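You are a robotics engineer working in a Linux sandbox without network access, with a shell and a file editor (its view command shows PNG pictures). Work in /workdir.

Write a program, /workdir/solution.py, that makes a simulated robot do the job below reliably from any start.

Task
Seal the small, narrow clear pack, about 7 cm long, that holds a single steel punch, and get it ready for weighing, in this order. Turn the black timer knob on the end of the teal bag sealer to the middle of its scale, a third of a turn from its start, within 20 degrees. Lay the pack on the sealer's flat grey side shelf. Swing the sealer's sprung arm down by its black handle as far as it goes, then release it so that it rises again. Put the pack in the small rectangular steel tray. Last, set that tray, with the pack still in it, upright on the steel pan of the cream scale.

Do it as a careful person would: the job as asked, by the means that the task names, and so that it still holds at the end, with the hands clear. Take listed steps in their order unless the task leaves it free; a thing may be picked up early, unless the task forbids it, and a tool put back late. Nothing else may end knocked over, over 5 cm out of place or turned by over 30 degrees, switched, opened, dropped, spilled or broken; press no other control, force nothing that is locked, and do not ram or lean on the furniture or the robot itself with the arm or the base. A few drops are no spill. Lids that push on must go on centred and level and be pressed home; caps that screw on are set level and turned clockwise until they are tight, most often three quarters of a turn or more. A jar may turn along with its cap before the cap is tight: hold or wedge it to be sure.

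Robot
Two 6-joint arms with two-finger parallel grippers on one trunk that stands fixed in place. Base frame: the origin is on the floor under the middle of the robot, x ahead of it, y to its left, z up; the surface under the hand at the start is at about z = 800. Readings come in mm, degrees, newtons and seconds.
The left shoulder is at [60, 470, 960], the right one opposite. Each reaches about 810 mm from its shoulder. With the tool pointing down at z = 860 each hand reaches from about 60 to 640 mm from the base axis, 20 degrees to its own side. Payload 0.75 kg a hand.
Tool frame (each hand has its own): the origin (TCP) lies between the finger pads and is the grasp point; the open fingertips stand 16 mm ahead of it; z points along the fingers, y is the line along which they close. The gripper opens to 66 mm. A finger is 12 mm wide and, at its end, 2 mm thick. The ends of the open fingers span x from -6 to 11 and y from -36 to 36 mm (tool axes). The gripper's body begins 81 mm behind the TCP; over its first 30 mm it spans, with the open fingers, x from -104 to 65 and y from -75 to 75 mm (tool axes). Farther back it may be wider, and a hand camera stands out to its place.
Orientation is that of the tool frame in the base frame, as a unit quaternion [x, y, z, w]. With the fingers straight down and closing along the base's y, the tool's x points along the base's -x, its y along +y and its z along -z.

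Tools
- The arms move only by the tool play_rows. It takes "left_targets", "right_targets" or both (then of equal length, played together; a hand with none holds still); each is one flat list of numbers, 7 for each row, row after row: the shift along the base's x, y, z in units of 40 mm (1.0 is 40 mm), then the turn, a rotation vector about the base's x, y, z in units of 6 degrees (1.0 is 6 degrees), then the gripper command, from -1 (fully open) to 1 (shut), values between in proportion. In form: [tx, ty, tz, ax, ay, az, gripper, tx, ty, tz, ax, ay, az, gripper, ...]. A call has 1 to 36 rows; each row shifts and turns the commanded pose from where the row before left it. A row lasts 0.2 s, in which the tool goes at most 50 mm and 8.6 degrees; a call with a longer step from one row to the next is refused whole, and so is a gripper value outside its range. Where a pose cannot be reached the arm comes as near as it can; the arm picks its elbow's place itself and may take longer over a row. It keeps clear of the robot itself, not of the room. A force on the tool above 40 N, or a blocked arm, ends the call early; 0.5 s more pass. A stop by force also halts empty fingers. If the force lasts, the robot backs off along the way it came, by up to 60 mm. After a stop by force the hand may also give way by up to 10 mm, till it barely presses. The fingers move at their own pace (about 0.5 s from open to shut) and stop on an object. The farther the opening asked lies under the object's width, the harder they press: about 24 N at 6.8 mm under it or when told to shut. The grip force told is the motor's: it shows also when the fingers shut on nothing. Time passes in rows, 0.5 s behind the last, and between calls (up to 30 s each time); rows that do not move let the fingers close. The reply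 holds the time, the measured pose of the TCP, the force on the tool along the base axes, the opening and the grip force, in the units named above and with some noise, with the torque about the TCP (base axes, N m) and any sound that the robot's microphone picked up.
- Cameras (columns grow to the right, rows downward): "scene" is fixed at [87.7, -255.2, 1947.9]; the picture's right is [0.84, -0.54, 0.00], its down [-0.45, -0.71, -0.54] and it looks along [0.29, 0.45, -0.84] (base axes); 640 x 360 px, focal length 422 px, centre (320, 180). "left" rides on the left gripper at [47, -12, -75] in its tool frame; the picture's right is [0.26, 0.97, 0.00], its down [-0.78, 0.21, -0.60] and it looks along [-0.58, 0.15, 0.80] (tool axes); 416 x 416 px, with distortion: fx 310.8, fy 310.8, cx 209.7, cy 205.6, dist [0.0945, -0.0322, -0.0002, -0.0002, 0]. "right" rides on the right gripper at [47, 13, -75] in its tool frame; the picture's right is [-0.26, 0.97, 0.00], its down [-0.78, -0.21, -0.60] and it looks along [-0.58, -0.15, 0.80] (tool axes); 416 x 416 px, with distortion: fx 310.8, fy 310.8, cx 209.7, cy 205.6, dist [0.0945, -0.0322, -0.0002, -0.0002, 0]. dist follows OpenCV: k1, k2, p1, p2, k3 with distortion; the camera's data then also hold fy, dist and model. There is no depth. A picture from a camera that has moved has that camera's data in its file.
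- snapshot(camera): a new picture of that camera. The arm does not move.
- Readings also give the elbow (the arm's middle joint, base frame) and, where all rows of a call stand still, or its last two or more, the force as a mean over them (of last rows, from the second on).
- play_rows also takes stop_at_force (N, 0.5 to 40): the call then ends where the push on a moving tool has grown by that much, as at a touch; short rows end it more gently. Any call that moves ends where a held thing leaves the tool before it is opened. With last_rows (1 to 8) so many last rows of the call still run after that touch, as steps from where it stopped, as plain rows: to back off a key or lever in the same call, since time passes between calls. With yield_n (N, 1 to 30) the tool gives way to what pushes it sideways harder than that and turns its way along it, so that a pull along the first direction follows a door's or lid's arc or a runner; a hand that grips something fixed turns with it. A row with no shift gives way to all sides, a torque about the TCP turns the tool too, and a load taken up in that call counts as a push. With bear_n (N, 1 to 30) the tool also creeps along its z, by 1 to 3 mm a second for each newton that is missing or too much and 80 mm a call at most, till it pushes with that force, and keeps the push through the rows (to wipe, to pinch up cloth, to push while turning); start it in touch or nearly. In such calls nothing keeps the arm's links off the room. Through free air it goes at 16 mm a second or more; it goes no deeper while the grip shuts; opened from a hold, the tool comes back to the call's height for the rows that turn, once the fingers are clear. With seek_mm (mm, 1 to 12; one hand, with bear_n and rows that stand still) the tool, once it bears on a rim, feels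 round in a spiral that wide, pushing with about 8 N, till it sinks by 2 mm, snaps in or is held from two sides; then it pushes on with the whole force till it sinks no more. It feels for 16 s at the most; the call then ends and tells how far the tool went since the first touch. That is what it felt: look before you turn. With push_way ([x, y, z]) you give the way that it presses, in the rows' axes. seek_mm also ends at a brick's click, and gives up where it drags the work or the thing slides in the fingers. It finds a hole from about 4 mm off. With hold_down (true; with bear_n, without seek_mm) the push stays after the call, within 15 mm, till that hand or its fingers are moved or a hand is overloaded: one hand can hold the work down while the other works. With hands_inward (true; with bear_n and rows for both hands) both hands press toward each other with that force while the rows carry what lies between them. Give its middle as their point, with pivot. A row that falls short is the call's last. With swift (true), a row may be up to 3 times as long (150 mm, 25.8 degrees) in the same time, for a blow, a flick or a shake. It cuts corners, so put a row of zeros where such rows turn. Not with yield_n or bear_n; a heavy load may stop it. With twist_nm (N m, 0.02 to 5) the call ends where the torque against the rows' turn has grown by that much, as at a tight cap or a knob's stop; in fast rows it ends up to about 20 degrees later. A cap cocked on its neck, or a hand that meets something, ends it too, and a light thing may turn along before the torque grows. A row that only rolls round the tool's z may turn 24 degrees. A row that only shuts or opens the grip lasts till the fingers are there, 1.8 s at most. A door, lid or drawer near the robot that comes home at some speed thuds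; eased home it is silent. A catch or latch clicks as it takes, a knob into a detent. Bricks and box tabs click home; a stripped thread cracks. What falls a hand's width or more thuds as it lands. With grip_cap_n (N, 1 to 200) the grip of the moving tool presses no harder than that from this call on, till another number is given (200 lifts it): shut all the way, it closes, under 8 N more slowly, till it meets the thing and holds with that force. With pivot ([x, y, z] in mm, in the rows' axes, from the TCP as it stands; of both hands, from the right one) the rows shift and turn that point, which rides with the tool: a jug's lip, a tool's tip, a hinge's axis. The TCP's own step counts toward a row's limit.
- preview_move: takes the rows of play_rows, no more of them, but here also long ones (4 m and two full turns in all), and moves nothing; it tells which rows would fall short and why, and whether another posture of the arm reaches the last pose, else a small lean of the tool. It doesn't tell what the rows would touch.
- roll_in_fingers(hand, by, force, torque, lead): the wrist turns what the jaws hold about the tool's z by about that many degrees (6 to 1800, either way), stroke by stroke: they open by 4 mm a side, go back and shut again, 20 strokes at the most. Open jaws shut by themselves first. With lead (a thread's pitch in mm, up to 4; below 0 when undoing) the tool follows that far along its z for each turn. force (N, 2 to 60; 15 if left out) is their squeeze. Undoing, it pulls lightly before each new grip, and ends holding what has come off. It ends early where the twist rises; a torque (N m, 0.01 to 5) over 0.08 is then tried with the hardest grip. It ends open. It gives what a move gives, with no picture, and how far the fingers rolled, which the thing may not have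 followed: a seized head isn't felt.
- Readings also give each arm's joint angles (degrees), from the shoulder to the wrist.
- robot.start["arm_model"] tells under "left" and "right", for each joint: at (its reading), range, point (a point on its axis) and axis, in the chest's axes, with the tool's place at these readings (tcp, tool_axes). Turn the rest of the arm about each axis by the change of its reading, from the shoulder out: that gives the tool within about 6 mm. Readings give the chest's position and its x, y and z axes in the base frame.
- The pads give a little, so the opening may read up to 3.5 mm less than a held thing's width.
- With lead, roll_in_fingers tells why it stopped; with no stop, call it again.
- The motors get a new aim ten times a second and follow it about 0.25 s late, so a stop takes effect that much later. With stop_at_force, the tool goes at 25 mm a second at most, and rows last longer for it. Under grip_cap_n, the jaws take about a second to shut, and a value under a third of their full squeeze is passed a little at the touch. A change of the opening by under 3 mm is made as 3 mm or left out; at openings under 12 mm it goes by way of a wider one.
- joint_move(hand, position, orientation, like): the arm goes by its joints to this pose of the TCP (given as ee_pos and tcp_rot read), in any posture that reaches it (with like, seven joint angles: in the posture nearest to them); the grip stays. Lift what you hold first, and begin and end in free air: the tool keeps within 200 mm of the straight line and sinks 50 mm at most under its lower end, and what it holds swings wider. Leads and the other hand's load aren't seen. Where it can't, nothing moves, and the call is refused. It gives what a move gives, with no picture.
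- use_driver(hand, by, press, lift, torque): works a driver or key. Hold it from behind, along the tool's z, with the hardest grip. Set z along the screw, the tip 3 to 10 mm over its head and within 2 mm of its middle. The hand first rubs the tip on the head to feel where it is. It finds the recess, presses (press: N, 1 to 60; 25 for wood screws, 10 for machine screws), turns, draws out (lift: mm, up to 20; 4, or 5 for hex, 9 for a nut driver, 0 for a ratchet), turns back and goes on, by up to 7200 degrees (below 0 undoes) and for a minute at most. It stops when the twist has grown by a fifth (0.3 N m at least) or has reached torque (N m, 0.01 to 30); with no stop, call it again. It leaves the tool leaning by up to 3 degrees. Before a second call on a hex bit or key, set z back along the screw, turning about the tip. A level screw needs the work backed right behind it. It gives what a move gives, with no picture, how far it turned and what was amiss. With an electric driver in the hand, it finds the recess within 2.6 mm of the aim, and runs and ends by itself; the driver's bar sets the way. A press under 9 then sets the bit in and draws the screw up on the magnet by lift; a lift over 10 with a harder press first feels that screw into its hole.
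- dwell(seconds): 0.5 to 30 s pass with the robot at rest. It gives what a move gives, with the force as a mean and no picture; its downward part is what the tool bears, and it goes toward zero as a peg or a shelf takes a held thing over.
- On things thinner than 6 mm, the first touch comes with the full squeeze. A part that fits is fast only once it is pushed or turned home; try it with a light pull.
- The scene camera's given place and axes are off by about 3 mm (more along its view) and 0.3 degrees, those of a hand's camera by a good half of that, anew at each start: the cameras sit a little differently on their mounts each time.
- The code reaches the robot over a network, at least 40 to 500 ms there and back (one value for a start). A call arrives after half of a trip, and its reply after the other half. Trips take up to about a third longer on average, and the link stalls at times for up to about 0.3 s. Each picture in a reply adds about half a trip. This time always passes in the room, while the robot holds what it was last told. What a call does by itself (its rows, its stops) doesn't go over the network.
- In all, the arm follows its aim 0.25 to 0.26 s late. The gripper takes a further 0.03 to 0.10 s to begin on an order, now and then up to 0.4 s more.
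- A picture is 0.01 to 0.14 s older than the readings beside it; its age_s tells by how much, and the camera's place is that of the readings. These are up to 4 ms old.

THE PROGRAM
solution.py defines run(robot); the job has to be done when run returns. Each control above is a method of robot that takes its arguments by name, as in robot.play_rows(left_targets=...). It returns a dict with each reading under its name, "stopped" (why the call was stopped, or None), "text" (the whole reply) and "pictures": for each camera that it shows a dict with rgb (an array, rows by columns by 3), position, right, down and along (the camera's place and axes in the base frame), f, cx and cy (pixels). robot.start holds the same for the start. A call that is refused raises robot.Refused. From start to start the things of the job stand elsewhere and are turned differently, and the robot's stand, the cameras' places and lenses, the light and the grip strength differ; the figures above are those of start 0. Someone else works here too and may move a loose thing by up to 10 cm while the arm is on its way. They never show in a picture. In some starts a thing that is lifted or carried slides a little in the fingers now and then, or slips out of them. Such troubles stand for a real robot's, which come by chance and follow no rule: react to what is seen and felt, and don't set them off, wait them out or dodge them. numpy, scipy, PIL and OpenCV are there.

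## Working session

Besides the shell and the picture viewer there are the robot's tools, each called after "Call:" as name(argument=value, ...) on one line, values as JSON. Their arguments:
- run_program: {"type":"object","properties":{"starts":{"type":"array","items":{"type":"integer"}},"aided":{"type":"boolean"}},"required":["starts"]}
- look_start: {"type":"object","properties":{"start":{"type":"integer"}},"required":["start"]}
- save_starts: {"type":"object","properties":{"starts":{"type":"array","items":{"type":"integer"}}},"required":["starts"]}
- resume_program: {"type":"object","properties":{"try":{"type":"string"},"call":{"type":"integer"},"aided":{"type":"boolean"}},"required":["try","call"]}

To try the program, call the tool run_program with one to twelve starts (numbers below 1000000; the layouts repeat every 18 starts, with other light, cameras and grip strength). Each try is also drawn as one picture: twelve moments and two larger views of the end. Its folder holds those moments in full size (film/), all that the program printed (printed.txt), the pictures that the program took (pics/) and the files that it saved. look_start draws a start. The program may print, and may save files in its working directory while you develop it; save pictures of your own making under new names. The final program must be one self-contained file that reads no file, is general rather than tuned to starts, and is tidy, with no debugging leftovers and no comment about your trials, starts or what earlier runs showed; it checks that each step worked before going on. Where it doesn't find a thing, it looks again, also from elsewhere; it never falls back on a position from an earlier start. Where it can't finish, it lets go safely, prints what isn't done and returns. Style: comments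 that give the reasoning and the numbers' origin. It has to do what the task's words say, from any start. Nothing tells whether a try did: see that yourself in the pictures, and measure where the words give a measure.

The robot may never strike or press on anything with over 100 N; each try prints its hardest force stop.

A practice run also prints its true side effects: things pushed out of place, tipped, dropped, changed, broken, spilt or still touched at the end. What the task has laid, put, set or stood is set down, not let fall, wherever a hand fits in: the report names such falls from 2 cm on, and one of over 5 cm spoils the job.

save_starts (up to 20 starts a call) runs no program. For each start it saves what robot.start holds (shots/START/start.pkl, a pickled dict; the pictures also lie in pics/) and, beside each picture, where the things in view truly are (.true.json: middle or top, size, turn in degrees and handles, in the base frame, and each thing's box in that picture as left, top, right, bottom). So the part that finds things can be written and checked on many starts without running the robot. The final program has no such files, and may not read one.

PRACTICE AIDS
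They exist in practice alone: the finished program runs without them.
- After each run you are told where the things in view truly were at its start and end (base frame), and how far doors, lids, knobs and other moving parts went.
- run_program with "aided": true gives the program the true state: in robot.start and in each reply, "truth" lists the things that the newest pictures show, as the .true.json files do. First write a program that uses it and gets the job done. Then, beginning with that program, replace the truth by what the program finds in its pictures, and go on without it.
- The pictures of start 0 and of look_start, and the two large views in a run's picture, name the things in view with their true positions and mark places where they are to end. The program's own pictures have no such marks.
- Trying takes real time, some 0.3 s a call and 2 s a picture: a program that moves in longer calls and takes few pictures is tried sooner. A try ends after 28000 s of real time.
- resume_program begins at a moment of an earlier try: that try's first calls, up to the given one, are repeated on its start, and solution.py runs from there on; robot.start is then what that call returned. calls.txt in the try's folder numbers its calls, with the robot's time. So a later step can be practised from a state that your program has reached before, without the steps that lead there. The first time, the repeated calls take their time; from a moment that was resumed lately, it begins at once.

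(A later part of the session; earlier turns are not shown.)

```bash
cd /workdir; cat src/c_view.py src/d_finders.py
```

```text
# ---------------------------------------------------------------------------- pictures

class View:
    """A picture with its camera. For a hand's camera, tool is that hand's pose as read."""

    def __init__(self, picture):
        self.rgb = np.asarray(picture["rgb"], np.float32)
        self.eye = Frame(picture["position"], np.array([picture[k] for k in ("right", "down", "along")]).T)
        self.focal = picture["f"]
        self.centre = np.array([picture["cx"], picture["cy"]])
        self.radial = picture["dist"][:2] if "dist" in picture else (0.0, 0.0)
        self.tool = None
        self.free = np.ones(self.rgb.shape[:2], np.float32)  # 0 where the robot hides the room
        # Logarithms make contrasts independent of exposure; the offset keeps grain in the dark small.
        self.grey = np.log(self.rgb.mean(axis=2) + 25)

    def project(self, points):
        local = self.eye.local(points)
        plane = local[..., :2] / np.maximum(local[..., 2:], 1.0)
        r2 = np.minimum((plane ** 2).sum(axis=-1, keepdims=True), 1.2)  # the lens model ends at the corners
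        return self.centre + self.focal * plane * (1 + self.radial[0] * r2 + self.radial[1] * r2 ** 2)

    def on_level(self, pixels, height):
        """Where the rays of pixels meet a level; for the scene camera, which has no distortion."""
        rays = np.c_[(pixels - self.centre) / self.focal, np.ones(len(pixels))] @ self.eye.axes.T
        return self.eye.origin + rays * (height - self.eye.origin[2]) / rays[:, 2:]

    def paint(self, canvas, points, value):
        """Fill the outline of a convex body, to a sixteenth of a pixel."""
        outline = cv2.convexHull(np.round(16 * self.project(points).clip(-2000, 2000)).astype(np.int32))
        cv2.fillConvexPoly(canvas, outline, value, cv2.LINE_AA, 4)

    def hide(self, points):
        self.paint(self.free, points, 0.0)

    def hide_balls(self, centres, radii):
        for pixel, depth, radius in zip(self.project(centres), self.eye.local(centres)[:, 2], radii):
            cv2.circle(self.free, tuple(int(p) for p in pixel), int(self.focal * radius / depth) + 1, 0.0, -1)

    @staticmethod
    def sample(image, pixels):
        """The image's values at pixels (any shape ending in 2), zero outside it."""
        return ndimage.map_coordinates(image, np.moveaxis(pixels[..., ::-1], -1, 0), order=1)

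    def sees(self, points):
        return self.sample(self.free, self.project(points)) > 0.99

    def colours(self):
        """Red, green and blue without the camera's colour cast; most of the room is grey."""
        cast = np.median((self.rgb + 1) / (self.rgb.mean(axis=2, keepdims=True) + 1), axis=(0, 1))
        return np.moveaxis(self.rgb / cast, 2, 0)

    def teal(self):
        """1 on the sealer's paint, which has half as much red as green and about as much blue; 0 on grey or blue."""
        red, green, blue = self.colours()
        chroma = (green - red - 1.5 * np.abs(blue - 1.05 * green)) / (green + 25)
        return np.clip((chroma - 0.04) / 0.16, 0, 1)


def blur(image, pixels):
    return cv2.GaussianBlur(image, (0, 0), pixels)


def finger_outline(side, opening, margin):
    """Corners of one finger in the tool frame: a wedge 12 mm wide at its tip and 60 mm at its root."""
    sections = ((16, 6, 2), (-40, 26, 23), (-55, 30, 24))  # z, half width, thickness
    return np.array([(sx * (half + margin), side * (opening / 2 + y), z + margin)
                     for z, half, thick in sections for sx in (-1, 1) for y in (-margin, thick + margin)])


class Edges:
    """Points on a thing's edges in its own frame, each with the edge's direction and its contrast.

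    Contrast is +1 where the picture gets brighter to the right of that direction, -1 where it
    gets darker, and 0 where it may do either.
    """

    def __init__(self):
        self.points, self.ways, self.contrast = np.zeros((0, 3)), np.zeros((0, 3)), np.zeros(0)

    def add(self, corners, contrast=0, spacing=3.0, keep=lambda points, ways: slice(None)):
        corners = np.asarray(corners, float)
        run = np.r_[0, np.cumsum(np.linalg.norm(np.diff(corners, axis=0), axis=1))]
        marks = np.linspace(0, run[-1], int(run[-1] / spacing) + 2)
        ends = np.stack([np.interp(marks, run, c) for c in corners.T], axis=1)
        points, ways = (ends[1:] + ends[:-1]) / 2, np.diff(ends, axis=0)
        ways /= np.linalg.norm(ways, axis=1, keepdims=True)
        kept = keep(points, ways)
        self.points = np.vstack([self.points, points[kept]])
        self.ways = np.vstack([self.ways, ways[kept]])
        self.contrast = np.r_[self.contrast, np.full(len(points[kept]), contrast)]
        return self

    def in_view(self, view, pose):
        """Pixels of the points and unit normals to the right of the edges."""
        pixels = view.project(pose(self.points))
        along = view.project(pose(self.points + self.ways)) - pixels
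        along /= np.linalg.norm(along, axis=1, keepdims=True) + 1e-9
        return pixels, np.stack([-along[:, 1], along[:, 0]], axis=1)


class Sighting:
    """A thing's pose as one picture shows it.

    The hand's true orientation differs from the read one by a turn about the fingertips, so in the
    read frame the whole room seems turned about them by tilt. Pose is the thing with that turn
    taken out: where the readings will put the fingertips once they are at the thing.
    """

    def __init__(self, view, pose, tilt=np.zeros(3)):
        self.view, self.pose, self.tilt, self.support = view, pose, tilt, 0.0

    def seeming(self):
        if self.view.tool is None:
            return self.pose
        return self.pose.turned(turn(self.tilt, 1), self.view.tool.origin)

    def changed(self, step):
        """Moved by step: a shift, a turn about the upright, and more tilt."""
        pose = Frame.flat(self.pose.origin + step[:3], self.pose.yaw + step[3])
        return Sighting(self.view, pose, self.tilt + step[4:])


def edge_strength(view, image, pixels, normals, contrast, offsets):
    """How well an edge shows at each offset along each normal; NaN where it cannot be seen."""
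    spots = pixels[:, None] + normals[:, None] * offsets[None, :, None]
    ahead, behind = spots + normals[:, None], spots - normals[:, None]
    rise = view.sample(image, ahead) - view.sample(image, behind)
    strength = np.where(contrast[:, None] == 0, np.abs(rise), rise * contrast[:, None])
    seen = np.minimum(view.sample(view.free, ahead), view.sample(view.free, behind)) > 0.99
    return np.where(seen, strength, np.nan)


def slide_edges(start, edges, image, span):
    """The sighting, up to span across the view from a first one, that lies best on the edges in the image."""
    view = start.view
    pixels, normals = edges.in_view(view, start.seeming())
    size = view.eye.local(start.pose(edges.points))[:, 2].mean() / view.focal  # of a pixel
    shifts = grid(*[np.arange(-span, span, 4 * size)] * 2)
    ahead, behind = (pixels + shifts[:, None] / size + side * normals for side in (5, -5))
    rise = view.sample(image, ahead) - view.sample(image, behind)
    rise = np.where(edges.contrast == 0, np.abs(rise), rise * edges.contrast)
    seen = np.minimum(view.sample(view.free, ahead), view.sample(view.free, behind)) > 0.99
    best = shifts[(rise.clip(-0.3, 0.6) * seen).sum(axis=1).argmax()]
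    return Sighting(view, start.pose + view.eye.axes[:, :2] @ best, start.tilt)


def fit_edges(start, edges, image, doubt, reaches, faint):
    """Pull a sighting onto the edges in the image, looking ever less far (reaches, in pixels).

    Doubt is the spread of each of the seven numbers of Sighting.changed before the fit, and faint
    the least contrast that counts as an edge. The result's support is the share of the visible
    points that lie on an edge.
    """
    view, step = start.view, np.zeros(7)
    for reach in reaches:
        pixels, normals = edges.in_view(view, start.changed(step).seeming())
        offsets = np.arange(-reach, reach + 0.1, 0.5)
        strength = edge_strength(view, image, pixels, normals, edges.contrast, offsets)
        seen = ~np.isnan(strength[:, len(offsets) // 2])
        strength = np.nan_to_num(strength)
        best = (strength * (1 - 0.5 * (offsets / reach) ** 2)).argmax(axis=1)
        miss, found = offsets[best], strength[np.arange(len(best)), best]
        slopes = np.stack([((view.project(start.changed(step + d).seeming()(edges.points)) - pixels)
                            * normals).sum(axis=1) / 0.1 for d in 0.1 * np.eye(7)], axis=1)
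        change = np.zeros(7)
        for _ in range(6):  # least squares that let go of the points which disagree
            rest = miss - slopes @ change
            weight = seen * np.clip(found / faint - 0.5, 0, 1) / (1 + (rest / (0.25 * reach + 0.3)) ** 2) ** 2
            weight = weight / 4  # neighbouring points err alike
            change = np.linalg.solve(slopes.T * weight @ slopes + np.diag(doubt ** -2.0),
                                     slopes.T * weight @ miss - step / doubt ** 2)
        step = step + change
    result = start.changed(step)
    on_edge = seen & (found > faint) & (np.abs(miss - slopes @ change) < 1.6)
    result.support = on_edge.sum() / max(seen.sum(), 0.4 * len(seen))
    return result


WELL_FITTED = 0.77  # a right fit has a support of 0.83 or more, a wrong one less than 0.7


def fit_from_all_round(view, pose, edges, image, doubt, faint, axis, span):
    """The best of many fits. The readings may be 25 mm and 6 degrees off, too far for one fit to find its way."""
    ray = pose(edges.points).mean(axis=0) - view.eye.origin
    starts = [Sighting(view, pose + depth * ray / np.linalg.norm(ray), tilt * axis)
              for depth, tilt in grid(range(-24, 25, 8), (-5, 0, 5))]
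    return max((fit_edges(slide_edges(start, edges, image, span), edges, image, doubt, (12, 9, 6, 4, 3, 2), faint)
                for start in starts), key=lambda seen: seen.support)


def on_dial(x, radius, degrees):
    """Points round the knob's axis in the sealer's frame, clockwise from straight up."""
    up, right = np.moveaxis(ring(np.asarray(radius, float)[..., None], degrees), -1, 0)
    return np.stack([np.full_like(up, x), -right, KNOB[2] + up], axis=-1)


def find_dial(view, sealer):
    """Fit the white label and the black knob on the sealer's end. Returns a sighting and the pointer's angle."""
    # Teal, shadow and the knob are all poor in red. Closing wipes the print off the label.
    red = blur(np.log(view.rgb[..., 0] + 15), 1.0)
    red = cv2.morphologyEx(red, cv2.MORPH_CLOSE, np.ones((3, 3), np.uint8))
    half = LABEL_HALF_WIDTH
    edges = Edges().add([(PANEL_X, y, z) for y, z in ((half, LABEL_LOW), (half, LABEL_HIGH), (-half, LABEL_HIGH),
                                                      (-half, LABEL_LOW), (half, LABEL_LOW))], +1, 2.0)
    eye = sealer.local(view.eye.origin)

    def faces_eye(points, _):
        return ((points - KNOB) * (eye - points))[:, 1:].sum(axis=1) > 0

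    circle = np.arange(0, 361, 10)
    edges.add(on_dial(KNOB_FACE_X, KNOB_RADIUS, circle), -1, 2.0, lambda p, w: ~faces_eye(p, w))
    edges.add(on_dial(PANEL_X, KNOB_RADIUS, circle), -1, 2.0, faces_eye)

    seen = fit_from_all_round(view, sealer, edges, red, np.array([15, 15, 15, 0.01, 4, 4, 4]), 0.08, view.eye.axes[:, 2], 45)

    # The pointer is the one white line on the knob's face.
    angles = np.arange(-180, 180, 2.0)
    face = on_dial(KNOB_FACE_X, np.linspace(4, 8.5, 8)[:, None], angles[None])
    light = view.sample(view.grey, view.project(seen.seeming()(face))).mean(axis=0)
    light -= np.median(light)
    if light.max() < 0.2:
        return seen, None
    return seen, bearing(np.maximum(light - light.max() / 2, 0) @ ring(1.0, angles))


def sealer_match(view, teal, sealer, swing=0.0):
    """How well the picture agrees with a sealer so placed: the balance in pixels, and as a share of its paint."""
    black = np.clip((np.median(view.grey[::4, ::4]) - view.grey - 0.3) / 0.4, 0, 1) * (1 - teal)
    paint, dark = np.zeros((2, *teal.shape), np.uint8)
    for name, box in sealer_parts(sealer, swing).items():
        corners = box.corners(-2)  # smooth painting adds about 2 mm all round
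        view.paint(paint, corners, 255 * (name in ("body", "hinge", "lever")))
        view.paint(dark, corners, 255 * (name in ("knob", "handle")))
    balance = ((paint * (2 * teal - 1) + dark * (2 * black - 1)) * view.free).sum()
    return balance / 255, balance / max((paint * view.free).sum(), 1)


def find_sealer(view):
    """Fit the sealer's boxes to the teal and the black in the scene picture."""
    teal = view.teal() * view.free
    spots = view.on_level(np.argwhere(teal > 0.6)[:, ::-1], BENCH_Z + SHELF_Z)
    if len(spots) < 200:
        return None
    spots = spots[np.linalg.norm(spots - np.median(spots, axis=0), axis=1) < 280]  # leaves out small teal things
    middle = spots.mean(axis=0) - SHELF_Z * Z
    length = np.linalg.eigh(np.cov(spots[:, :2].T))[1][:, 1]

    def pose(numbers):  # turning it about its middle keeps the numbers independent; a third of a degree is as 1 mm
        return Frame.flat(middle + [*numbers[:2], 0], numbers[2] / 3) * Frame(-210 * X)

    def misfit(numbers):
        return -sealer_match(view, teal, pose(numbers))[0]

    def refine(numbers, size):
        simplex = numbers + size * np.vstack([-np.ones(3) / 3, np.eye(3)])
        return minimize(misfit, numbers, method="Nelder-Mead",
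                        options={"initial_simplex": simplex, "xatol": size / 20, "fatol": np.inf}).x

    fits = [refine(np.array([0, 0, 3 * (bearing(length) + yaw)]), 40) for yaw in (-8, 8, 172, 188)]
    sealer = pose(refine(min(fits, key=misfit), 8))
    return sealer if sealer_match(view, teal, sealer)[1] > 0.6 else None


def find_handle(view, sealer):
    """The sealer's pose, moved sideways to where a hand's picture shows its black handle, if that is clear."""
    handle, shifts = sealer_parts(sealer)["handle"], np.arange(-28, 29)
    green = np.log(view.rgb[..., 1] + 25)  # in which the teal body below it is light too

    def shade(*ys):
        strips = handle.frame(grid(range(-326, -311, 2), ys, [handle.high[2] - 4]))
        pixels = view.project(strips + shifts[:, None, None] * sealer.axes[:, 1])
        return view.sample(green, pixels).mean(axis=1)

    contrast = np.minimum(shade(-30, -27, -24), shade(24, 27, 30)) - np.maximum(shade(-20, -17, -14), shade(14, 17, 20))
    if contrast.max() < 0.25:
        return sealer
    return sealer * Frame(shifts[contrast > 0.8 * contrast.max()].mean() * Y)


class TopView:
    """A square of one level as if seen from straight above; rows run along the frame's x."""

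    def __init__(self, view, frame, half, pixel):
        marks = np.arange(-half, half + pixel, pixel)
        self.pixel = pixel
        self.points = frame.origin + marks[:, None, None] * frame.axes[:, 0] + marks[:, None] * frame.axes[:, 1]
        self.pixels = view.project(self.points).astype(np.float32)
        self.seen = cv2.erode(np.float32(self.of(view.free) > 0.99), np.ones((3, 3)))

    def of(self, image):
        return cv2.remap(image, self.pixels, None, cv2.INTER_LINEAR)

    def slopes(self, image):
        """How steeply the image changes along x and along y, for each mm."""
        return [np.abs(slope) for slope in np.gradient(self.of(image), self.pixel)]

    def mean(self, image, x, y, length, width, unseen=0.0):
        """For each spot, the mean over a rectangle whose middle lies at x, y from it."""
        size = [2 * int(side / self.pixel / 2) + 1 for side in (width, length)]
        mean = cv2.blur(np.float32(np.where(self.seen, image, unseen)), size)
        return np.roll(mean, (-round(x / self.pixel), -round(y / self.pixel)), axis=(0, 1))


def sweep(view, centre, radius, rim, yaws, pixel, rate):
    """Rate every place within radius of centre at every yaw; returns (rating, pose) of the peaks, best first.

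    Rim is how far beyond a place the rating looks.
    """
    peaks = []
    for yaw in yaws:
        top = TopView(view, Frame.flat(centre, yaw), radius + rim, pixel)
        rating = np.float32(rate(top))
        peak = (rating == cv2.dilate(rating, np.ones((15, 15)))) & (rating > 0)
        peak &= np.linalg.norm(top.points - centre, axis=2) <= radius
        peaks += [(value, point, yaw) for value, point in zip(rating[peak], top.points[peak])]
    kept = []
    for value, point, yaw in sorted(peaks, key=lambda peak: -peak[0]):
        if all(np.linalg.norm(point - other.origin) > 25 for _, other in kept):
            kept.append((value, Frame.flat(point, yaw)))
            if len(kept) == 6:
                break
    return kept


def rate_outline(top, image, across, along, plain):
    """How well straight edges show, on the whole and at their weakest.

    Across lists the edges that cross x, each as (x, y, length); along, those that run with it.
    Plain is the slope of an edge that leaves no doubt.
    """
    by_x, by_y = top.slopes(image)
    edge_x, edge_y = (np.clip((a - b) / plain, 0, 1) for a, b in ((by_x, by_y), (by_y, by_x)))
    wide = 2 * top.pixel
    sides = [top.mean(edge_x, x, y, wide, length, 0.15) for x, y, length in across]
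    sides += [top.mean(edge_y, x, y, length, wide, 0.15) for x, y, length in along]
    return np.exp(np.mean(np.log(np.array(sides) + 0.02), axis=0))


def find_scale(view, sealer):
    """The scale in a picture from afar, by its pan's four edges and the outline of the keys beside it, or None."""
    view, (x, y) = copy.deepcopy(view), PAN_HALF
    for box in sealer_parts(sealer).values():
        view.hide(box.corners(4))

    def rate(top):
        return rate_outline(top, view.grey, [(-x, 0, 190), (x, 0, 190), (148, 0, 190)],
                            [(0, -y, 170), (0, y, 170), (121, -y, 45), (121, y, 45)], 0.03)

    # The edges that show lie about 5 mm below the pan's top. The scale rates 0.33 or more.
    peaks = sweep(view, WORK_MIDDLE + (150, 0, PAN_Z - 5), 330, 190, np.arange(0, 360, 4), 4.0, rate)
    return next((pose + (5 - PAN_Z) * Z for rating, pose in peaks if rating > 0.27), None)


def find_trays(view, centre, radius, yaws, pixel):
    """Places where the tray may stand on the level of centre, by the four straight parts of its rim."""
    x, y = TRAY_HALF - 1

    def rate(top):
        return rate_outline(top, view.grey, [(-x, 0, 56), (x, 0, 56)],
                            [(sx * 27, sy * y, 54) for sx in (-1, 1) for sy in (-1, 1)], 0.03)

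    return [(rating, pose + -TRAY_RIM * Z) for rating, pose in sweep(view, centre + TRAY_RIM * Z, radius, 75, yaws, pixel, rate)]


def tray_outline(inset, height):
    corners = [(TRAY_HALF - TRAY_CORNER) * np.sign(ring(1.0, first + 45))
               + ring(TRAY_CORNER - inset, first + np.arange(0, 91, 15)) for first in range(0, 360, 90)]
    corners = np.vstack(corners + [corners[0][0]])
    return np.c_[corners, np.full(len(corners), height)]


# The rim, and the fold round the floor, which shows from inside and from outside.
TRAY_EDGES = Edges().add(tray_outline(0.9, TRAY_RIM), spacing=2.0).add(tray_outline(2.0, 2.5), spacing=3.0)


def find_tray_close(view, expected, radius, spread):
    """The tray in a hand's picture, up to radius and spread degrees from a pose, or None."""
    yaws = expected.yaw + np.arange(-spread, spread + 1, 4)
    image, doubt = blur(view.grey, 0.8), np.array([20, 20, 8, 10, 3, 3, 0.01])
    rough = [pose for _, pose in find_trays(view, expected.origin, radius, yaws, 1.5)[:2]]
    fits = [fit_from_all_round(view, pose, TRAY_EDGES, image, doubt, 0.05, view.eye.axes[:, 0], 25) for pose in rough]
    return max((seen for seen in fits if seen.support > WELL_FITTED), key=lambda seen: seen.support, default=None)


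def find_packs(view, centre, radius):
    """Places where the pack may lie on the level of centre, in the scene picture.

    There the film hardly shows, but the punch's highlights make a bar of fine detail that stops at
    both ends, with an even, light surface all round it.
    """
    detail = np.sqrt(blur((view.grey - blur(view.grey, 1.2)) ** 2, 0.7))
    light = np.percentile(view.grey, 75)  # the bench
    calm = np.median(detail[np.abs(view.grey - light) < 0.1])

    def rate(top):
        busy, grey, unseen = np.log(top.of(detail) + calm), top.of(view.grey), np.log(3 * calm)
        bar = [top.mean(busy, x, 0, 20, 10, unseen) for x in (-19, 0, 19)]
        ends = [top.mean(busy, x, y, 16, 10, unseen) for x in (-52, 52) for y in (-8, 0, 8)]
        sides = [top.mean(busy, 0, y, 50, 8, unseen) for y in (-17, 17)]
        shades = [top.mean(grey, x, y, 20, 10, light) for x, y in ((-22, -14), (-22, 14), (22, -14), (22, 14), (0, 0))]
        inside = (np.min(bar, axis=0) + np.mean(bar, axis=0)) / 2
        around = np.maximum(np.max(ends, axis=0), np.mean(sides, axis=0))
        uneven = np.maximum(np.ptp(shades, axis=0) - 0.2, 0)
        dark = np.maximum(light - np.min(shades, axis=0) - 0.4, 0)
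        return inside - around - 2 * uneven - dark

    peaks = sweep(view, centre + PUNCH_HEIGHT * Z, radius, 65, np.arange(0, 180, 7.5), 2.0, rate)
    return [(rating, pose + -PUNCH_HEIGHT * Z) for rating, pose in peaks]


# From close by the pack rates 0.74 or more, and mostly over 1. Stains and shadows stay under 0.65, corners under 0.85.
PACK_SEEN, PACK_PLAIN = 0.65, 0.9


def find_packs_close(view, expected, radius, spread):
    """Places where the pack may lie, up to radius and spread degrees from a pose, in a hand's picture.

    Lying flat it shows as the striped punch, on edge as crumpled film. Either is a colourless bar of
    fine detail on a calm surface. Only its near end counts, for the film's height smears the far one.
    """
    detail = np.log(blur(np.abs(blur(view.grey, 0.8) - blur(view.grey, 2.0)), 1.5) + 0.004)
    red, green, _ = view.colours()
    coloured = np.clip(np.abs(blur((red - green) / (green + 25), 3.0)) / 0.06 - 1, 0, 1)
    calm = np.percentile(detail[view.free > 0.99], 30)
    busy = np.clip(detail - calm, 0, 1.6)

    def rate(top):
        around, inside = top.of(busy), top.of(busy * (1 - coloured))
        bar = [top.mean(inside, x, 0, 20, 12) for x in (-30, -10, 10)]
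        end = [top.mean(around, -52, y, 14, 12, 0.5) for y in (-10, 0, 10)]
        sides = [top.mean(around, -15, y, 50, 10, 0.5) for y in (-21, 21)]
        return (np.min(bar, axis=0) + np.mean(bar, axis=0) - np.max(end, axis=0) - np.mean(sides, axis=0)) / 2

    def middle(bar):
        # The bar ends 42 mm from its middle and the film about 27, but the foot of that end seems nearer
        # the lower the eye is. A flat pack's middle is 7 mm from its punch, on the side where the film's rim shows.
        back, _, above = bar.local(view.eye.origin)
        left, right = (view.sample(busy * view.free, view.project(bar(grid(range(-30, 21), side * np.arange(12, 27), [0]))))
                       for side in (1, -1))
        return bar * Frame([-15 + 6 * min(-back / above, 4), 7 * np.tanh((left.mean() - right.mean()) / 0.2), -PUNCH_HEIGHT])

    away = bearing(expected.origin - view.eye.origin)
    yaws = away + wrap(expected.yaw - away + np.arange(-spread, spread + 1, 5), 180)
    peaks = sweep(view, expected.origin + PUNCH_HEIGHT * Z, radius, 65, yaws, 1.0, rate)
    return [(rating, middle(bar)) for rating, bar in peaks]


def find_pack_in_tray(tray):
    """The pack's pose in the frame of a sighted tray, or None. From then on the view leaves out the tray's edges."""
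    pose, view = tray.seeming(), tray.view
    view.hide_balls(pose(TRAY_EDGES.points), np.full(len(TRAY_EDGES.points), 2.5))
    for rating, pack in find_packs_close(view, pose + TRAY_FLOOR * Z, 35, 35):
        x, y, _ = pose.local(pack.origin)
        # An empty tray rates under 0.4. Any farther out than this, the punch would lie on the rim.
        if rating > 0.55 and abs(x) < 33 and abs(y) < 28:
            return Frame.flat([x, y, TRAY_FLOOR], pack.yaw - pose.yaw)
    return None


def find_punch_end(view, pack):
    """How far along and across from a pose the punch lies, seen from between the lowered fingers, and a rating.

    Its flat end is a circle of known size, which tells the distance even from a grazing angle.
    """
    # Doubling the angle of the picture's slope makes edges count alike whichever side is the brighter.
    down, right = np.gradient(blur(view.grey, 1.3))
    slope = ndimage.gaussian_filter(((right + 1j * down) / (np.hypot(right, down) + 0.006)) ** 2, 0.7) * view.free
    spots = grid(np.arange(-27, 28, 1.5), np.arange(-26, 26, 0.4), np.arange(-4, 6, 0.4))
    centres = pack(spots + [-PUNCH_LENGTH / 2, 0, PUNCH_HEIGHT])
    pixels, across, up = (view.project(centres + step) @ [1, 1j] for step in (0, pack.axes[:, 1], Z))
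    across, up = across - pixels, up - pixels
    circle = ring(PUNCH_RADIUS, np.arange(0, 360, 10))
    rating = np.zeros(len(spots))
    for y, z in circle:
        rim, tangent = pixels + y * across + z * up, y * up - z * across
        rows, columns = (np.rint(part).astype(int).clip(0, size - 1) for part, size in zip((rim.imag, rim.real), slope.shape))
        rating -= (slope[rows, columns] * tangent.conj() / tangent).real / len(circle)
    best = (rating - ((spots / [80, 80, 15]) ** 2).sum(axis=1)).argmax()
    return spots[best, :2], rating[best]
```

```bash
cd /workdir; cat src/e_planning.py src/f_arm.py
```

```text
# ---------------------------------------------------------------------------- planning

HOVER = 40.0  # height above a grip from which the hand goes straight down, and to which it lifts


class Choices:
    """A stack of poses, each with a cost. A cost of 1 is about that of a pose at some limit."""

    def __init__(self, poses, costs):
        self.poses, self.costs = poses, np.asarray(costs, float)


def flat_choices(frame, spots, yaws):
    """Every pairing of a spot (x, y, z, cost) with a yaw (degrees, cost), both given in a frame."""
    table = np.array([(*spot, *yaw) for spot in spots for yaw in yaws], float)
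    return Choices(frame * Frame.flat(table[:, :3], table[:, 4]), table[:, 3] + table[:, 5])


def leaning_grips(places, floor):
    """Grips at places (x, y, yaw, cost) of a thing, with the fingertips down on its floor.

    The hand leans along the thing only, so that its jaws stay upright. Leaning gives it reach, but
    from 45 degrees on its camera comes down to the surface.
    """
    x, y, yaw, cost, pitch = np.array([(*place, pitch) for place in places for pitch in range(0, 51, 5)], float).T
    axes = tool_axes(yaw, pitch)
    origins = np.c_[x, y, 0 * x] - 8 * axes[:, :, 2]  # the part of the pads that grips lies 8 mm ahead of the TCP
    origins[:, 2] = floor - axes[:, 2] @ (6, 0, 16)
    return Choices(Frame(origins, axes), cost)


class Cargo:
    """A thing to be carried.

    It is gripped at places (see leaning_grips), with the fingertips so high as floor. Slack lists by how much
    (skew, tilt, roll) the hand may take it off its proper grip. The fingers come at it by opening, hold it
    with force and then stand within held; they let go to release. It fills balls (x, y, z, radius).
    """

    def __init__(self, name, places, floor, slack, opening, force, held, release, balls):
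        self.name, self.floor, self.grips = name, floor, leaning_grips(places, floor)
        skew, tilt, roll = np.array(slack, float).T
        self.slack = Choices(Frame([0, 0, 0], turn(Z, skew) @ turn(X, roll) @ turn(Y, tilt)),
                             np.abs(skew) / 20 + np.abs(tilt) / 25 + np.abs(roll) / 10)
        self.opening, self.force, self.held, self.release = opening, force, held, release
        self.balls = np.array(balls, float)

    def load(self, grip):
        return np.c_[grip.local(self.balls[:, :3]), self.balls[:, 3]]


# The pack is soft and keeps a dent from about 7 N on; at 5 N the fingers stand 11 to 15 mm apart on it.
# It turns into line as they shut, and in so light a grip it tips level as it is set down.
PACK = Cargo("pack", [(0, 0, 0, 0), (0, 0, 180, 0)], floor=0.0,
             slack=grid((-15, 0, 15), (-15, 0, 15), (-20, -10, 0, 10, 20)),
             opening=64, force=5, held=(4, 28), release=30, balls=[(x, 0, 15, 15) for x in (-24, 0, 24)])
# The tray is wider than the jaws, so they pinch a wall; held by a long wall it droops least.
TRAY = Cargo("tray", [(0, side * (TRAY_HALF[1] - 1), yaw, 0) for side in (-1, 1) for yaw in (0, 180)]
             + [(side * (TRAY_HALF[0] - 1), 0, yaw, 1.5) for side in (-1, 1) for yaw in (90, 270)],
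             floor=TRAY_FLOOR, slack=[(0, 0, 0)], opening=24, force=200, held=(1, 8), release=20,
             balls=[(x * TRAY_HALF[0], y * TRAY_HALF[1], 3, 3) for x, y in grid((-1, 0, 1), (-1, 0, 1))])


def lean(tools):
    """By how much the fingers lean forward from straight down."""
    return np.degrees(np.arctan2(-tools.axes[..., 2, 0], -tools.axes[..., 2, 2]))


def rate_poses(hand, tools, opening, boxes, touching=()):
    """Postures for a stack of tool poses and their costs, by wrist side, with nearness to boxes counted in."""
    joints, costs = postures(hand, tools)
    able = np.isfinite(costs)
    if able.any():
        costs[able] += 2 * unease(clearance(hand, joints[able], opening, boxes, touching), 25)
    return joints, costs


def rate_grips(hand, things, grips, opening, boxes, touching):
    """Postures and costs, by (wrist side, grip, thing's pose), for hovering over a thing and going down to it."""
    grip, thing = np.indices((len(grips), len(things.poses))).reshape(2, -1)
    tools = things.poses[thing] * grips[grip]
    joints, above = postures(hand, tools + HOVER * Z)
    costs = np.maximum(above, rate_poses(hand, tools, opening, boxes, touching)[1]) + things.costs[thing]
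    costs += ((lean(tools) - 15) / 55) ** 2
    return joints.reshape(2, len(grips), -1, 6), costs.reshape(2, len(grips), -1)


def level_ways(start, end, gaps):
    """Corners of ways between two hovering poses that turn mainly about the upright, the lowest and plainest first.

    A load that slips should not fall far, nor near the bench's edge. So the first way keeps to the height of
    its lower end wherever gaps, a function of the tool's poses, leaves it 35 mm for the errors of map and hand.
    """
    spin = wrap(bearing(end.axes[:, 1]) - bearing(start.axes[:, 1]))
    ends = np.array([start.origin[2], end.origin[2]])
    for keep_low, rise, back in ((1, 0, 0), (0, 0, 0), (0, 0, 60), (0, 45, 0), (0, 80, 0), (0, 0, 140), (0, 80, 100)):
        for degrees in (spin, spin - 360 * np.sign(spin)):
            if abs(degrees) < 250:
                middle = Frame((start.origin + end.origin) / 2 - back * X, turn(Z, degrees / 2) @ start.axes)
                out = start.line_to(middle, 10, 3)
                track = Frame.join([start, out, middle.line_to(end, 10, 3)])
                steps = np.arange(len(track))
                near = steps[gaps(track.at_height(ends.min())) < 35] if keep_low else steps
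                if len(near):
                    track = track.at_height(np.select([steps < near[0], steps > near[-1]], ends, ends.max() + rise))
                    corners = np.intersect1d(steps, [near[0] - 1, near[0], len(out), near[-1], near[-1] + 1])
                    yield [track[step] for step in corners] + [end]


def plan_way(hand, joints, end, opening, boxes, load):
    """Corners of a level way from a posture to a pose of the tool that keeps arm and load clear, or None."""
    start, side = forward(hand, joints)[1], int(joints[4] < 0)
    need = min(12.0, clearance(hand, joints[None], opening, boxes, load=load)[0] - 3)
    tall = {name: box for name, box in boxes.items() if name not in ("bench", "tray", "pack")}
    for corners in level_ways(start, end, lambda tools: clearance(hand, postures(hand, tools)[0][side], opening, tall, load=load)):
        along = follow(hand, joints, start.through(corners, 10, 3))
        if along is not None and clearance(hand, along, opening, boxes, load=load).min() > need:
            return corners
    return None


SUPPORTS = ("bench", "shelf", "scale", "tray", "pack")  # what the fingertips may come down on or beside


def supports(poses, boxes):
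    """Names of the boxes that things so placed lie on or in."""
    return [name for name in SUPPORTS if name in boxes and (boxes[name].distance(poses.origin) < 6).any()]


def plan_placing(hand, joints, cargo, grip, goals, boxes):
    """For a hand that hovers with its cargo: the best of the goals, the posture above it and the way there; or None."""
    targets, costs = rate_grips(hand, goals, Frame.join([grip]), cargo.release, boxes, supports(goals.poses, boxes))
    side = int(joints[4] < 0)
    costs = costs[side, 0] + np.abs(targets[side, 0] - joints).max(axis=1) / 400
    for index in np.argsort(costs)[:min(5, np.isfinite(costs).sum())]:
        goal = goals.poses[index]
        corners = plan_way(hand, joints, goal * grip + HOVER * Z, cargo.release, boxes, cargo.load(grip))
        if corners:
            return goal, targets[side, 0, index], corners
    return None


class Plan:
    """Which hand takes a cargo by which grip, so as to bring it to one of the goals.

    Tool is the hand's pose as it grips, and joints its posture as it hovers above.
    """

    def __init__(self, cargo, goals, cost, hand, joints, grip, tool):
        self.cargo, self.goals, self.cost = cargo, goals, cost
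        self.hand, self.joints, self.grip, self.tool = hand, joints, grip, tool


def plan_taking(cargo, pose, goals, boxes, likes, grip_costs):
    """The best way to take a thing so that it can then be carried to one of the goals, or None.

    Likes names the hands that may do it, each with None or a posture to stay near.
    """
    starts = Choices(pose * cargo.slack.poses, cargo.slack.costs)
    grips, plans = cargo.grips.poses, []
    for hand, like in likes.items():
        joints, taking = rate_grips(hand, starts, grips, cargo.opening, boxes, supports(starts.poses, boxes))
        placing = rate_grips(hand, goals, grips, cargo.release, boxes, supports(goals.poses, boxes))[1].min(axis=2)
        costs = taking + (placing + grip_costs)[..., None] + (0 if like is None else unlike(joints, like) / 60)
        plans += [Plan(cargo, goals, costs[side, g, s], hand, joints[side, g, s], grips[g], starts.poses[s] * grips[g])
                  for side, g, s in np.argwhere(np.isfinite(costs))]
    for plan in sorted(plans, key=lambda plan: plan.cost)[:25]:
        if plan_placing(plan.hand, plan.joints, cargo, plan.grip, goals, boxes):
            return plan
    return None


def with_onward_costs(cargo, stops, goals, boxes, most=np.inf):
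    """The stops, each dearer by what it will cost to take the thing from there on to the goals."""
    onward = stops.costs + most
    for hand in HANDS:
        taking = rate_grips(hand, stops, cargo.grips.poses, cargo.opening, boxes,
                            supports(stops.poses, boxes))[1]
        placing = rate_grips(hand, goals, cargo.grips.poses, cargo.release, boxes, supports(goals.poses, boxes))[1]
        onward = np.minimum(onward, (taking + (placing.min(axis=2) + cargo.grips.costs)[..., None]).min(axis=(0, 1)))
    return Choices(stops.poses, onward)


def bench_goals(sealer, cargo, boxes):
    """Free places on the bench between its edge and the scale, where a thing can wait or change hands."""
    goals = flat_choices(sealer, [(x, y, 0, (110 - x) / 200) for x, y in grid((10, 60, 110), range(-480, -150, 60))],
                         [(yaw, 0) for yaw in range(0, 360, 30)])
    outline = goals.poses(cargo.balls[:, None, :3])
    gap = np.min([box.distance(outline) for name, box in boxes.items() if name != "bench"], axis=(0, 1))
    return Choices(goals.poses, goals.costs + unease(gap - cargo.balls[0, 3] - 10, 30))


def shelf_goals(sealer):
    """On the shelf's middle or a little toward the robot: 35 mm or more from its rim and clear of the jaws."""
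    spots = [(x, y, SHELF_Z, (189 - x) / 150 + ((y + 80) / 40) ** 2) for x in (145, 165, 189) for y in (-110, -95, -80)]
    return flat_choices(sealer, spots, [(yaw, 0) for yaw in range(0, 360, 15)])


def tray_goals(tray):
    """Lengthwise in the tray, whose floor leaves the pack 21 mm at each end and 16 at each side."""
    yaws = [(end + skew, (skew / 16) ** 2) for end in (0, 180) for skew in (-16, -8, 0, 8, 16)]
    return flat_choices(tray, [(x, 0, TRAY_FLOOR, abs(x) / 25) for x in (-8, 0, 8)], yaws)


def pan_goals(scale):
    """Near the pan's middle: within 21 mm of it the tray stays on the pan however it is turned."""
    spots = [(0, 0, PAN_Z, 0)] + [(*spot, PAN_Z, 0.4) for spot in ring(15.0, np.arange(0, 360, 45))]
    return flat_choices(scale, spots, [(yaw, 0) for yaw in range(0, 360, 15)])


def knob_tool(sealer, pitch, twist, back):
    """The tool with its pads on the knob, turned with it by twist, then drawn back along the fingers."""
    # The knob is too low for a level hand. With the pads' middle 6 mm in front of the knob's, the leaning
    # fingers cover most of it and stay 4 mm off the panel.
    return sealer * Frame(KNOB - 6 * X, turn(X, twist) @ tool_axes(0, pitch)) * Frame(-(8 + back) * Z)


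def plan_knob(sealer, boxes):
    """Hand, wrist side, pitch and middle twist with which strokes of 60 degrees come easiest."""
    options = []
    for hand, pitch, middle in itertools.product(HANDS, (40, 45, 50, 55), (-15, -8, 0, 8, 15)):
        tools = Frame.join([knob_tool(sealer, pitch, middle + twist, back) for back, twist in
                            [(back, twist) for back in (0, 30) for twist in range(-30, 31, 10)] + [(70, 0)]])
        joints, costs = rate_poses(hand, tools, 44, boxes, ("knob", "body", "bench"))
        spread = np.ptp(joints, axis=1).max(axis=1)  # large where the wrist would have to go round its stop
        costs = costs.max(axis=1) + (spread / 150) ** 4 + abs(middle) / 30 + abs(pitch - 50) / 20
        options += [(costs[side], hand, side, pitch, middle) for side in (0, 1)]
    cost, *choice = min(options)
    if cost > 20:
        raise Trouble("no hand reaches the knob")
    return choice


def handle_tool(sealer, axes, swing):
    """The tool with its shut fingertips on top of the handle, when that is swung down by so much."""
    return Frame(sealer(HINGE + turn(-Y, swing) @ (HANDLE_TOP - HINGE)) - 16 * axes[:, 2], axes)


def plan_lever(sealer, boxes):
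    """Hand, posture above the handle and tool axes with which the sealer's arm is easiest to press."""
    yaw, pitch = grid(range(-90, 91, 15), (0, 10, 20, 30)).T
    axes, options = tool_axes(sealer.yaw + yaw, pitch), []
    for hand in HANDS:
        rated = [rate_poses(hand, Frame.join([handle_tool(sealer, a, swing) for a in axes]), 0,
                            {**boxes, **sealer_parts(sealer, max(swing, 0))}, ("handle", "lever", "jaw", "body"))
                 for swing in (-9, 0, 8, 16, LEVER_SWING)]
        joints, costs = (np.array(part) for part in zip(*rated))
        costs = costs.max(axis=0) + np.ptp(joints, axis=0).max(axis=2) / 100 + (pitch / 40) ** 2 + np.abs(yaw) / 200
        side, best = np.unravel_index(costs.argmin(), costs.shape)
        options.append((costs[side, best], hand, joints[0, side, best], axes[best]))
    cost, *choice = min(options)
    if np.isinf(cost):
        raise Trouble("no hand reaches the handle")
    return choice


# ----------------------------------------------------------------------------- the arms

class Arm:
    """One arm. Its joints stick and sag, so it keeps track of the commanded pose beside the pose as read."""

    def __init__(self, robot, hand):
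        self.robot, self.hand = robot, hand
        self.opening = WIDE_OPEN  # as commanded
        self.cargo = self.grip = None  # what it holds, and the tool's pose in that thing's frame
        self.read(robot.start)
        self.mount = self.pose.inverse() * View(robot.start["pictures"][hand]).eye

    def read(self, reply, command=None):
        self.pose = Frame(reply[f"{self.hand}_ee_pos"], Rotation.from_quat(reply[f"{self.hand}_tcp_rot"]).as_matrix())
        self.joints = np.delete(reply[f"{self.hand}_joint angles"], 2) * JOINT_SIGNS[self.hand]  # the third is a dummy
        self.width = reply[f"{self.hand}_grip_width"]
        self.force = np.array(reply[f"{self.hand}_wrist_force"])
        self.stopped = reply.get("stopped")
        self.command = self.pose if command is None or self.stopped else command  # a stop resets the command

    @property
    def side(self):
        return int(self.joints[4] < 0)

    def holds(self, cargo):
        return cargo.held[0] < self.width < cargo.held[1]

    @property
    def carries(self):
        return bool(self.cargo) and self.holds(self.cargo) and "left the tool" not in (self.stopped or "")

    def send(self, commands, **options):
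        """Play a row for each of a stack of commanded poses."""
        poses = Frame.join([self.command, commands])
        turns = turn_vector(poses.axes[1:] @ poses.axes[:-1].swapaxes(1, 2))
        rows = np.c_[np.diff(poses.origin, axis=0) / 40, turns / 6, np.full(len(turns), 1 - 2 * self.opening / WIDE_OPEN)]
        for first in range(0, len(rows), 36):
            part = rows[first:first + 36]
            self.read(self.robot.play_rows(**{f"{self.hand}_targets": part.ravel().tolist()}, **options), poses[first + len(part)])
            if self.stopped:
                break
        if self.cargo and not self.carries:
            raise Trouble(f"the {self.cargo.name} slipped out of the fingers")
        if self.stopped and "left the tool" not in self.stopped:
            raise Trouble(f"the {self.hand} arm was {self.stopped}")

    def play(self, *corners, mm=18, degrees=4.5):
        """Move in straight lines through poses. The steps leave a row room for crossing the bands of friction."""
        joints = postures(self.hand, Frame.join([self.command, self.pose, self.pose.through(corners, mm, degrees)]))[0][self.side]
        commands = forward(self.hand, leading(self.hand, joints[1:], wrap(joints[0] - joints[1])))[1]
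        self.send(self.command.through([commands[i] for i in range(len(commands))], 48, 8.4))

    def reach(self, goal, within=5.0, mm=18):
        """Move straight to a pose and correct what is left over."""
        for _ in range(4):
            if self.pose.distance(goal) < within and self.pose.angle(goal) < 1 + within / 2:
                break
            self.play(goal, mm=mm)
        if self.pose.distance(goal) > 20:
            raise Trouble(f"the {self.hand} hand does not get where it should")

    def jump(self, posture):
        """Go straight to a posture near the present one."""
        tool = forward(self.hand, posture)[1]
        try:
            self.read(self.robot.joint_move(
                hand=self.hand, position=tool.origin.tolist(), orientation=Rotation.from_matrix(tool.axes).as_quat().tolist(),
                like=np.insert(posture * JOINT_SIGNS[self.hand], 2, 0).tolist()), tool)
        except self.robot.Refused:
            if posture[4] * self.joints[4] < 0:  # rows will do as well, but cannot take the wrist to its other side
                raise
            self.play(*forward(self.hand, between(self.joints, posture, 10))[1][1:])
        if self.stopped:
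            raise Trouble(f"the {self.hand} arm was {self.stopped}")

    def go(self, joints, boxes):
        """Take up a posture by a free way. Short legs keep the robot's own planner on that way."""
        corners = [self.joints, *route(self.hand, self.joints, joints, self.opening, boxes)]
        for start, end in zip(corners, corners[1:]):
            stops = between(start, end, 75)
            stops[:, 4] = np.copysign(np.maximum(np.abs(stops[:, 4]), 10), stops[:, 4])  # it finds no way to a straight wrist
            for posture in leading(self.hand, stops, 0):
                self.jump(posture)

    def open(self, opening):
        self.cargo = None
        if abs(opening - self.opening) > 1:
            self.opening = opening
            self.send(self.command, grip_cap_n=200)

    def shut(self, force):
        self.opening = 0.0
        for _ in range(4):  # a light grip shuts slowly
            before = self.width
            self.send(self.command, grip_cap_n=force)
            if before - self.width < 1:
                break

    def press_down(self, lowest, give):
        """Go on down by steps of 3 mm until the hand stays behind by give.

        Returns by how much it did, or None if it got down to the height lowest. The force reading is mostly
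        friction, 4 to 7 N on the way down, but a hand that is under way follows each further step in full
        until it meets something. From then on each mm that it stays behind is about 1.7 N.
        """
        behind = []
        while self.pose.origin[2] > lowest:
            aim = self.pose.origin[2] - 3
            self.send(self.command + -3 * Z)
            behind.append(self.pose.origin[2] - aim)
            if sum(behind[-4:]) > give and behind[-1] > 1.5 and (self.force[2] > 7.5 or sum(behind) > 30):
                return sum(behind[-4:])
        return None

    def lower(self, tool, level):
        """Come down from above a pose until the fingertips, or what they hold, rest on a level.

        Returns by how much they met something before that level, as read.
        """
        tips = tool(grid((-6, 6), (-self.width / 2, self.width / 2), (16,)))
        tool = tool + (level - tips[:, 2].min()) * Z
        for height in (24, 11):  # heights read up to 9 mm wrong
            self.play(tool + height * Z, mm=6)
        pressed = self.press_down(tool.origin[2] - 20, 3.5)
        if pressed is None:
            raise Trouble(f"the {self.hand} hand met nothing where it came down")
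        early = self.pose.origin[2] - tool.origin[2]
        self.send(self.command + (pressed + 3) * Z)  # takes the push off without lifting the hand
        return early

    def masked(self, picture):
        """The view of a picture by the hand's camera, marked where the fingers hide the room."""
        view = View(picture)
        view.tool = view.eye * self.mount.inverse()
        for side in (-1, 1):
            view.hide(view.tool(finger_outline(side, self.width, 2.5)))
        return view

    def view(self):
        return self.masked(self.robot.snapshot(camera=self.hand)["pictures"][self.hand])

    def vantages(self, points, axes, distance, boxes, like):
        """Postures, well apart and with one of these tool axes, from which the camera sees points.

        The best come first. They keep near the posture like, since the hand's error changes with its posture,
        and they look down steeply, for then a wrong height misleads least.
        """
        view = self.masked(self.robot.start["pictures"][self.hand])
        centre = points.mean(axis=0)
        spots = grid(range(-80, 41, 15), range(-80, 81, 20), distance * np.array([1, 1.25, 1.6, 2.1]))  # of centre, tool frame
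        which, spot = np.indices((len(axes.costs), len(spots))).reshape(2, -1)
        tools = Frame(centre, axes.poses.axes[which]) * Frame(-spots[spot])
        seen = view.sees(view.tool((points - tools.origin[:, None]) @ tools.axes)).mean(axis=1)
        rays = tools(self.mount.origin) - centre
        sight = centre + np.linspace(0.25, 1, 6)[:, None, None] * rays
        blocked = np.any([box.distance(sight) < 8 for name, box in boxes.items() if name not in ("bench", "pack", "tray")], axis=(0, 1))
        grazing = np.hypot(rays[:, 0], rays[:, 1]) / np.maximum(rays[:, 2], 1)
        joints, costs = postures(self.hand, tools)
        costs += axes.costs[which] + 8 * (1 - seen) + 4 * blocked + grazing + 1.5 * np.linalg.norm(spots[spot], axis=1) / distance
        costs += unlike(joints, like) / 50
        side, index = np.unravel_index(np.argsort(costs, axis=None)[:min(3000, np.isfinite(costs).sum())], costs.shape)
        tools, joints = tools[index], joints[side, index]
        costs = costs[side, index] + 2 * unease(clearance(self.hand, joints, self.width, boxes) - 14, 16)
        while np.isfinite(costs).any():
            best = costs.argmin()
            yield joints[best]
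            costs[np.linalg.norm(tools.origin - tools.origin[best], axis=1) < 50] = np.inf
```

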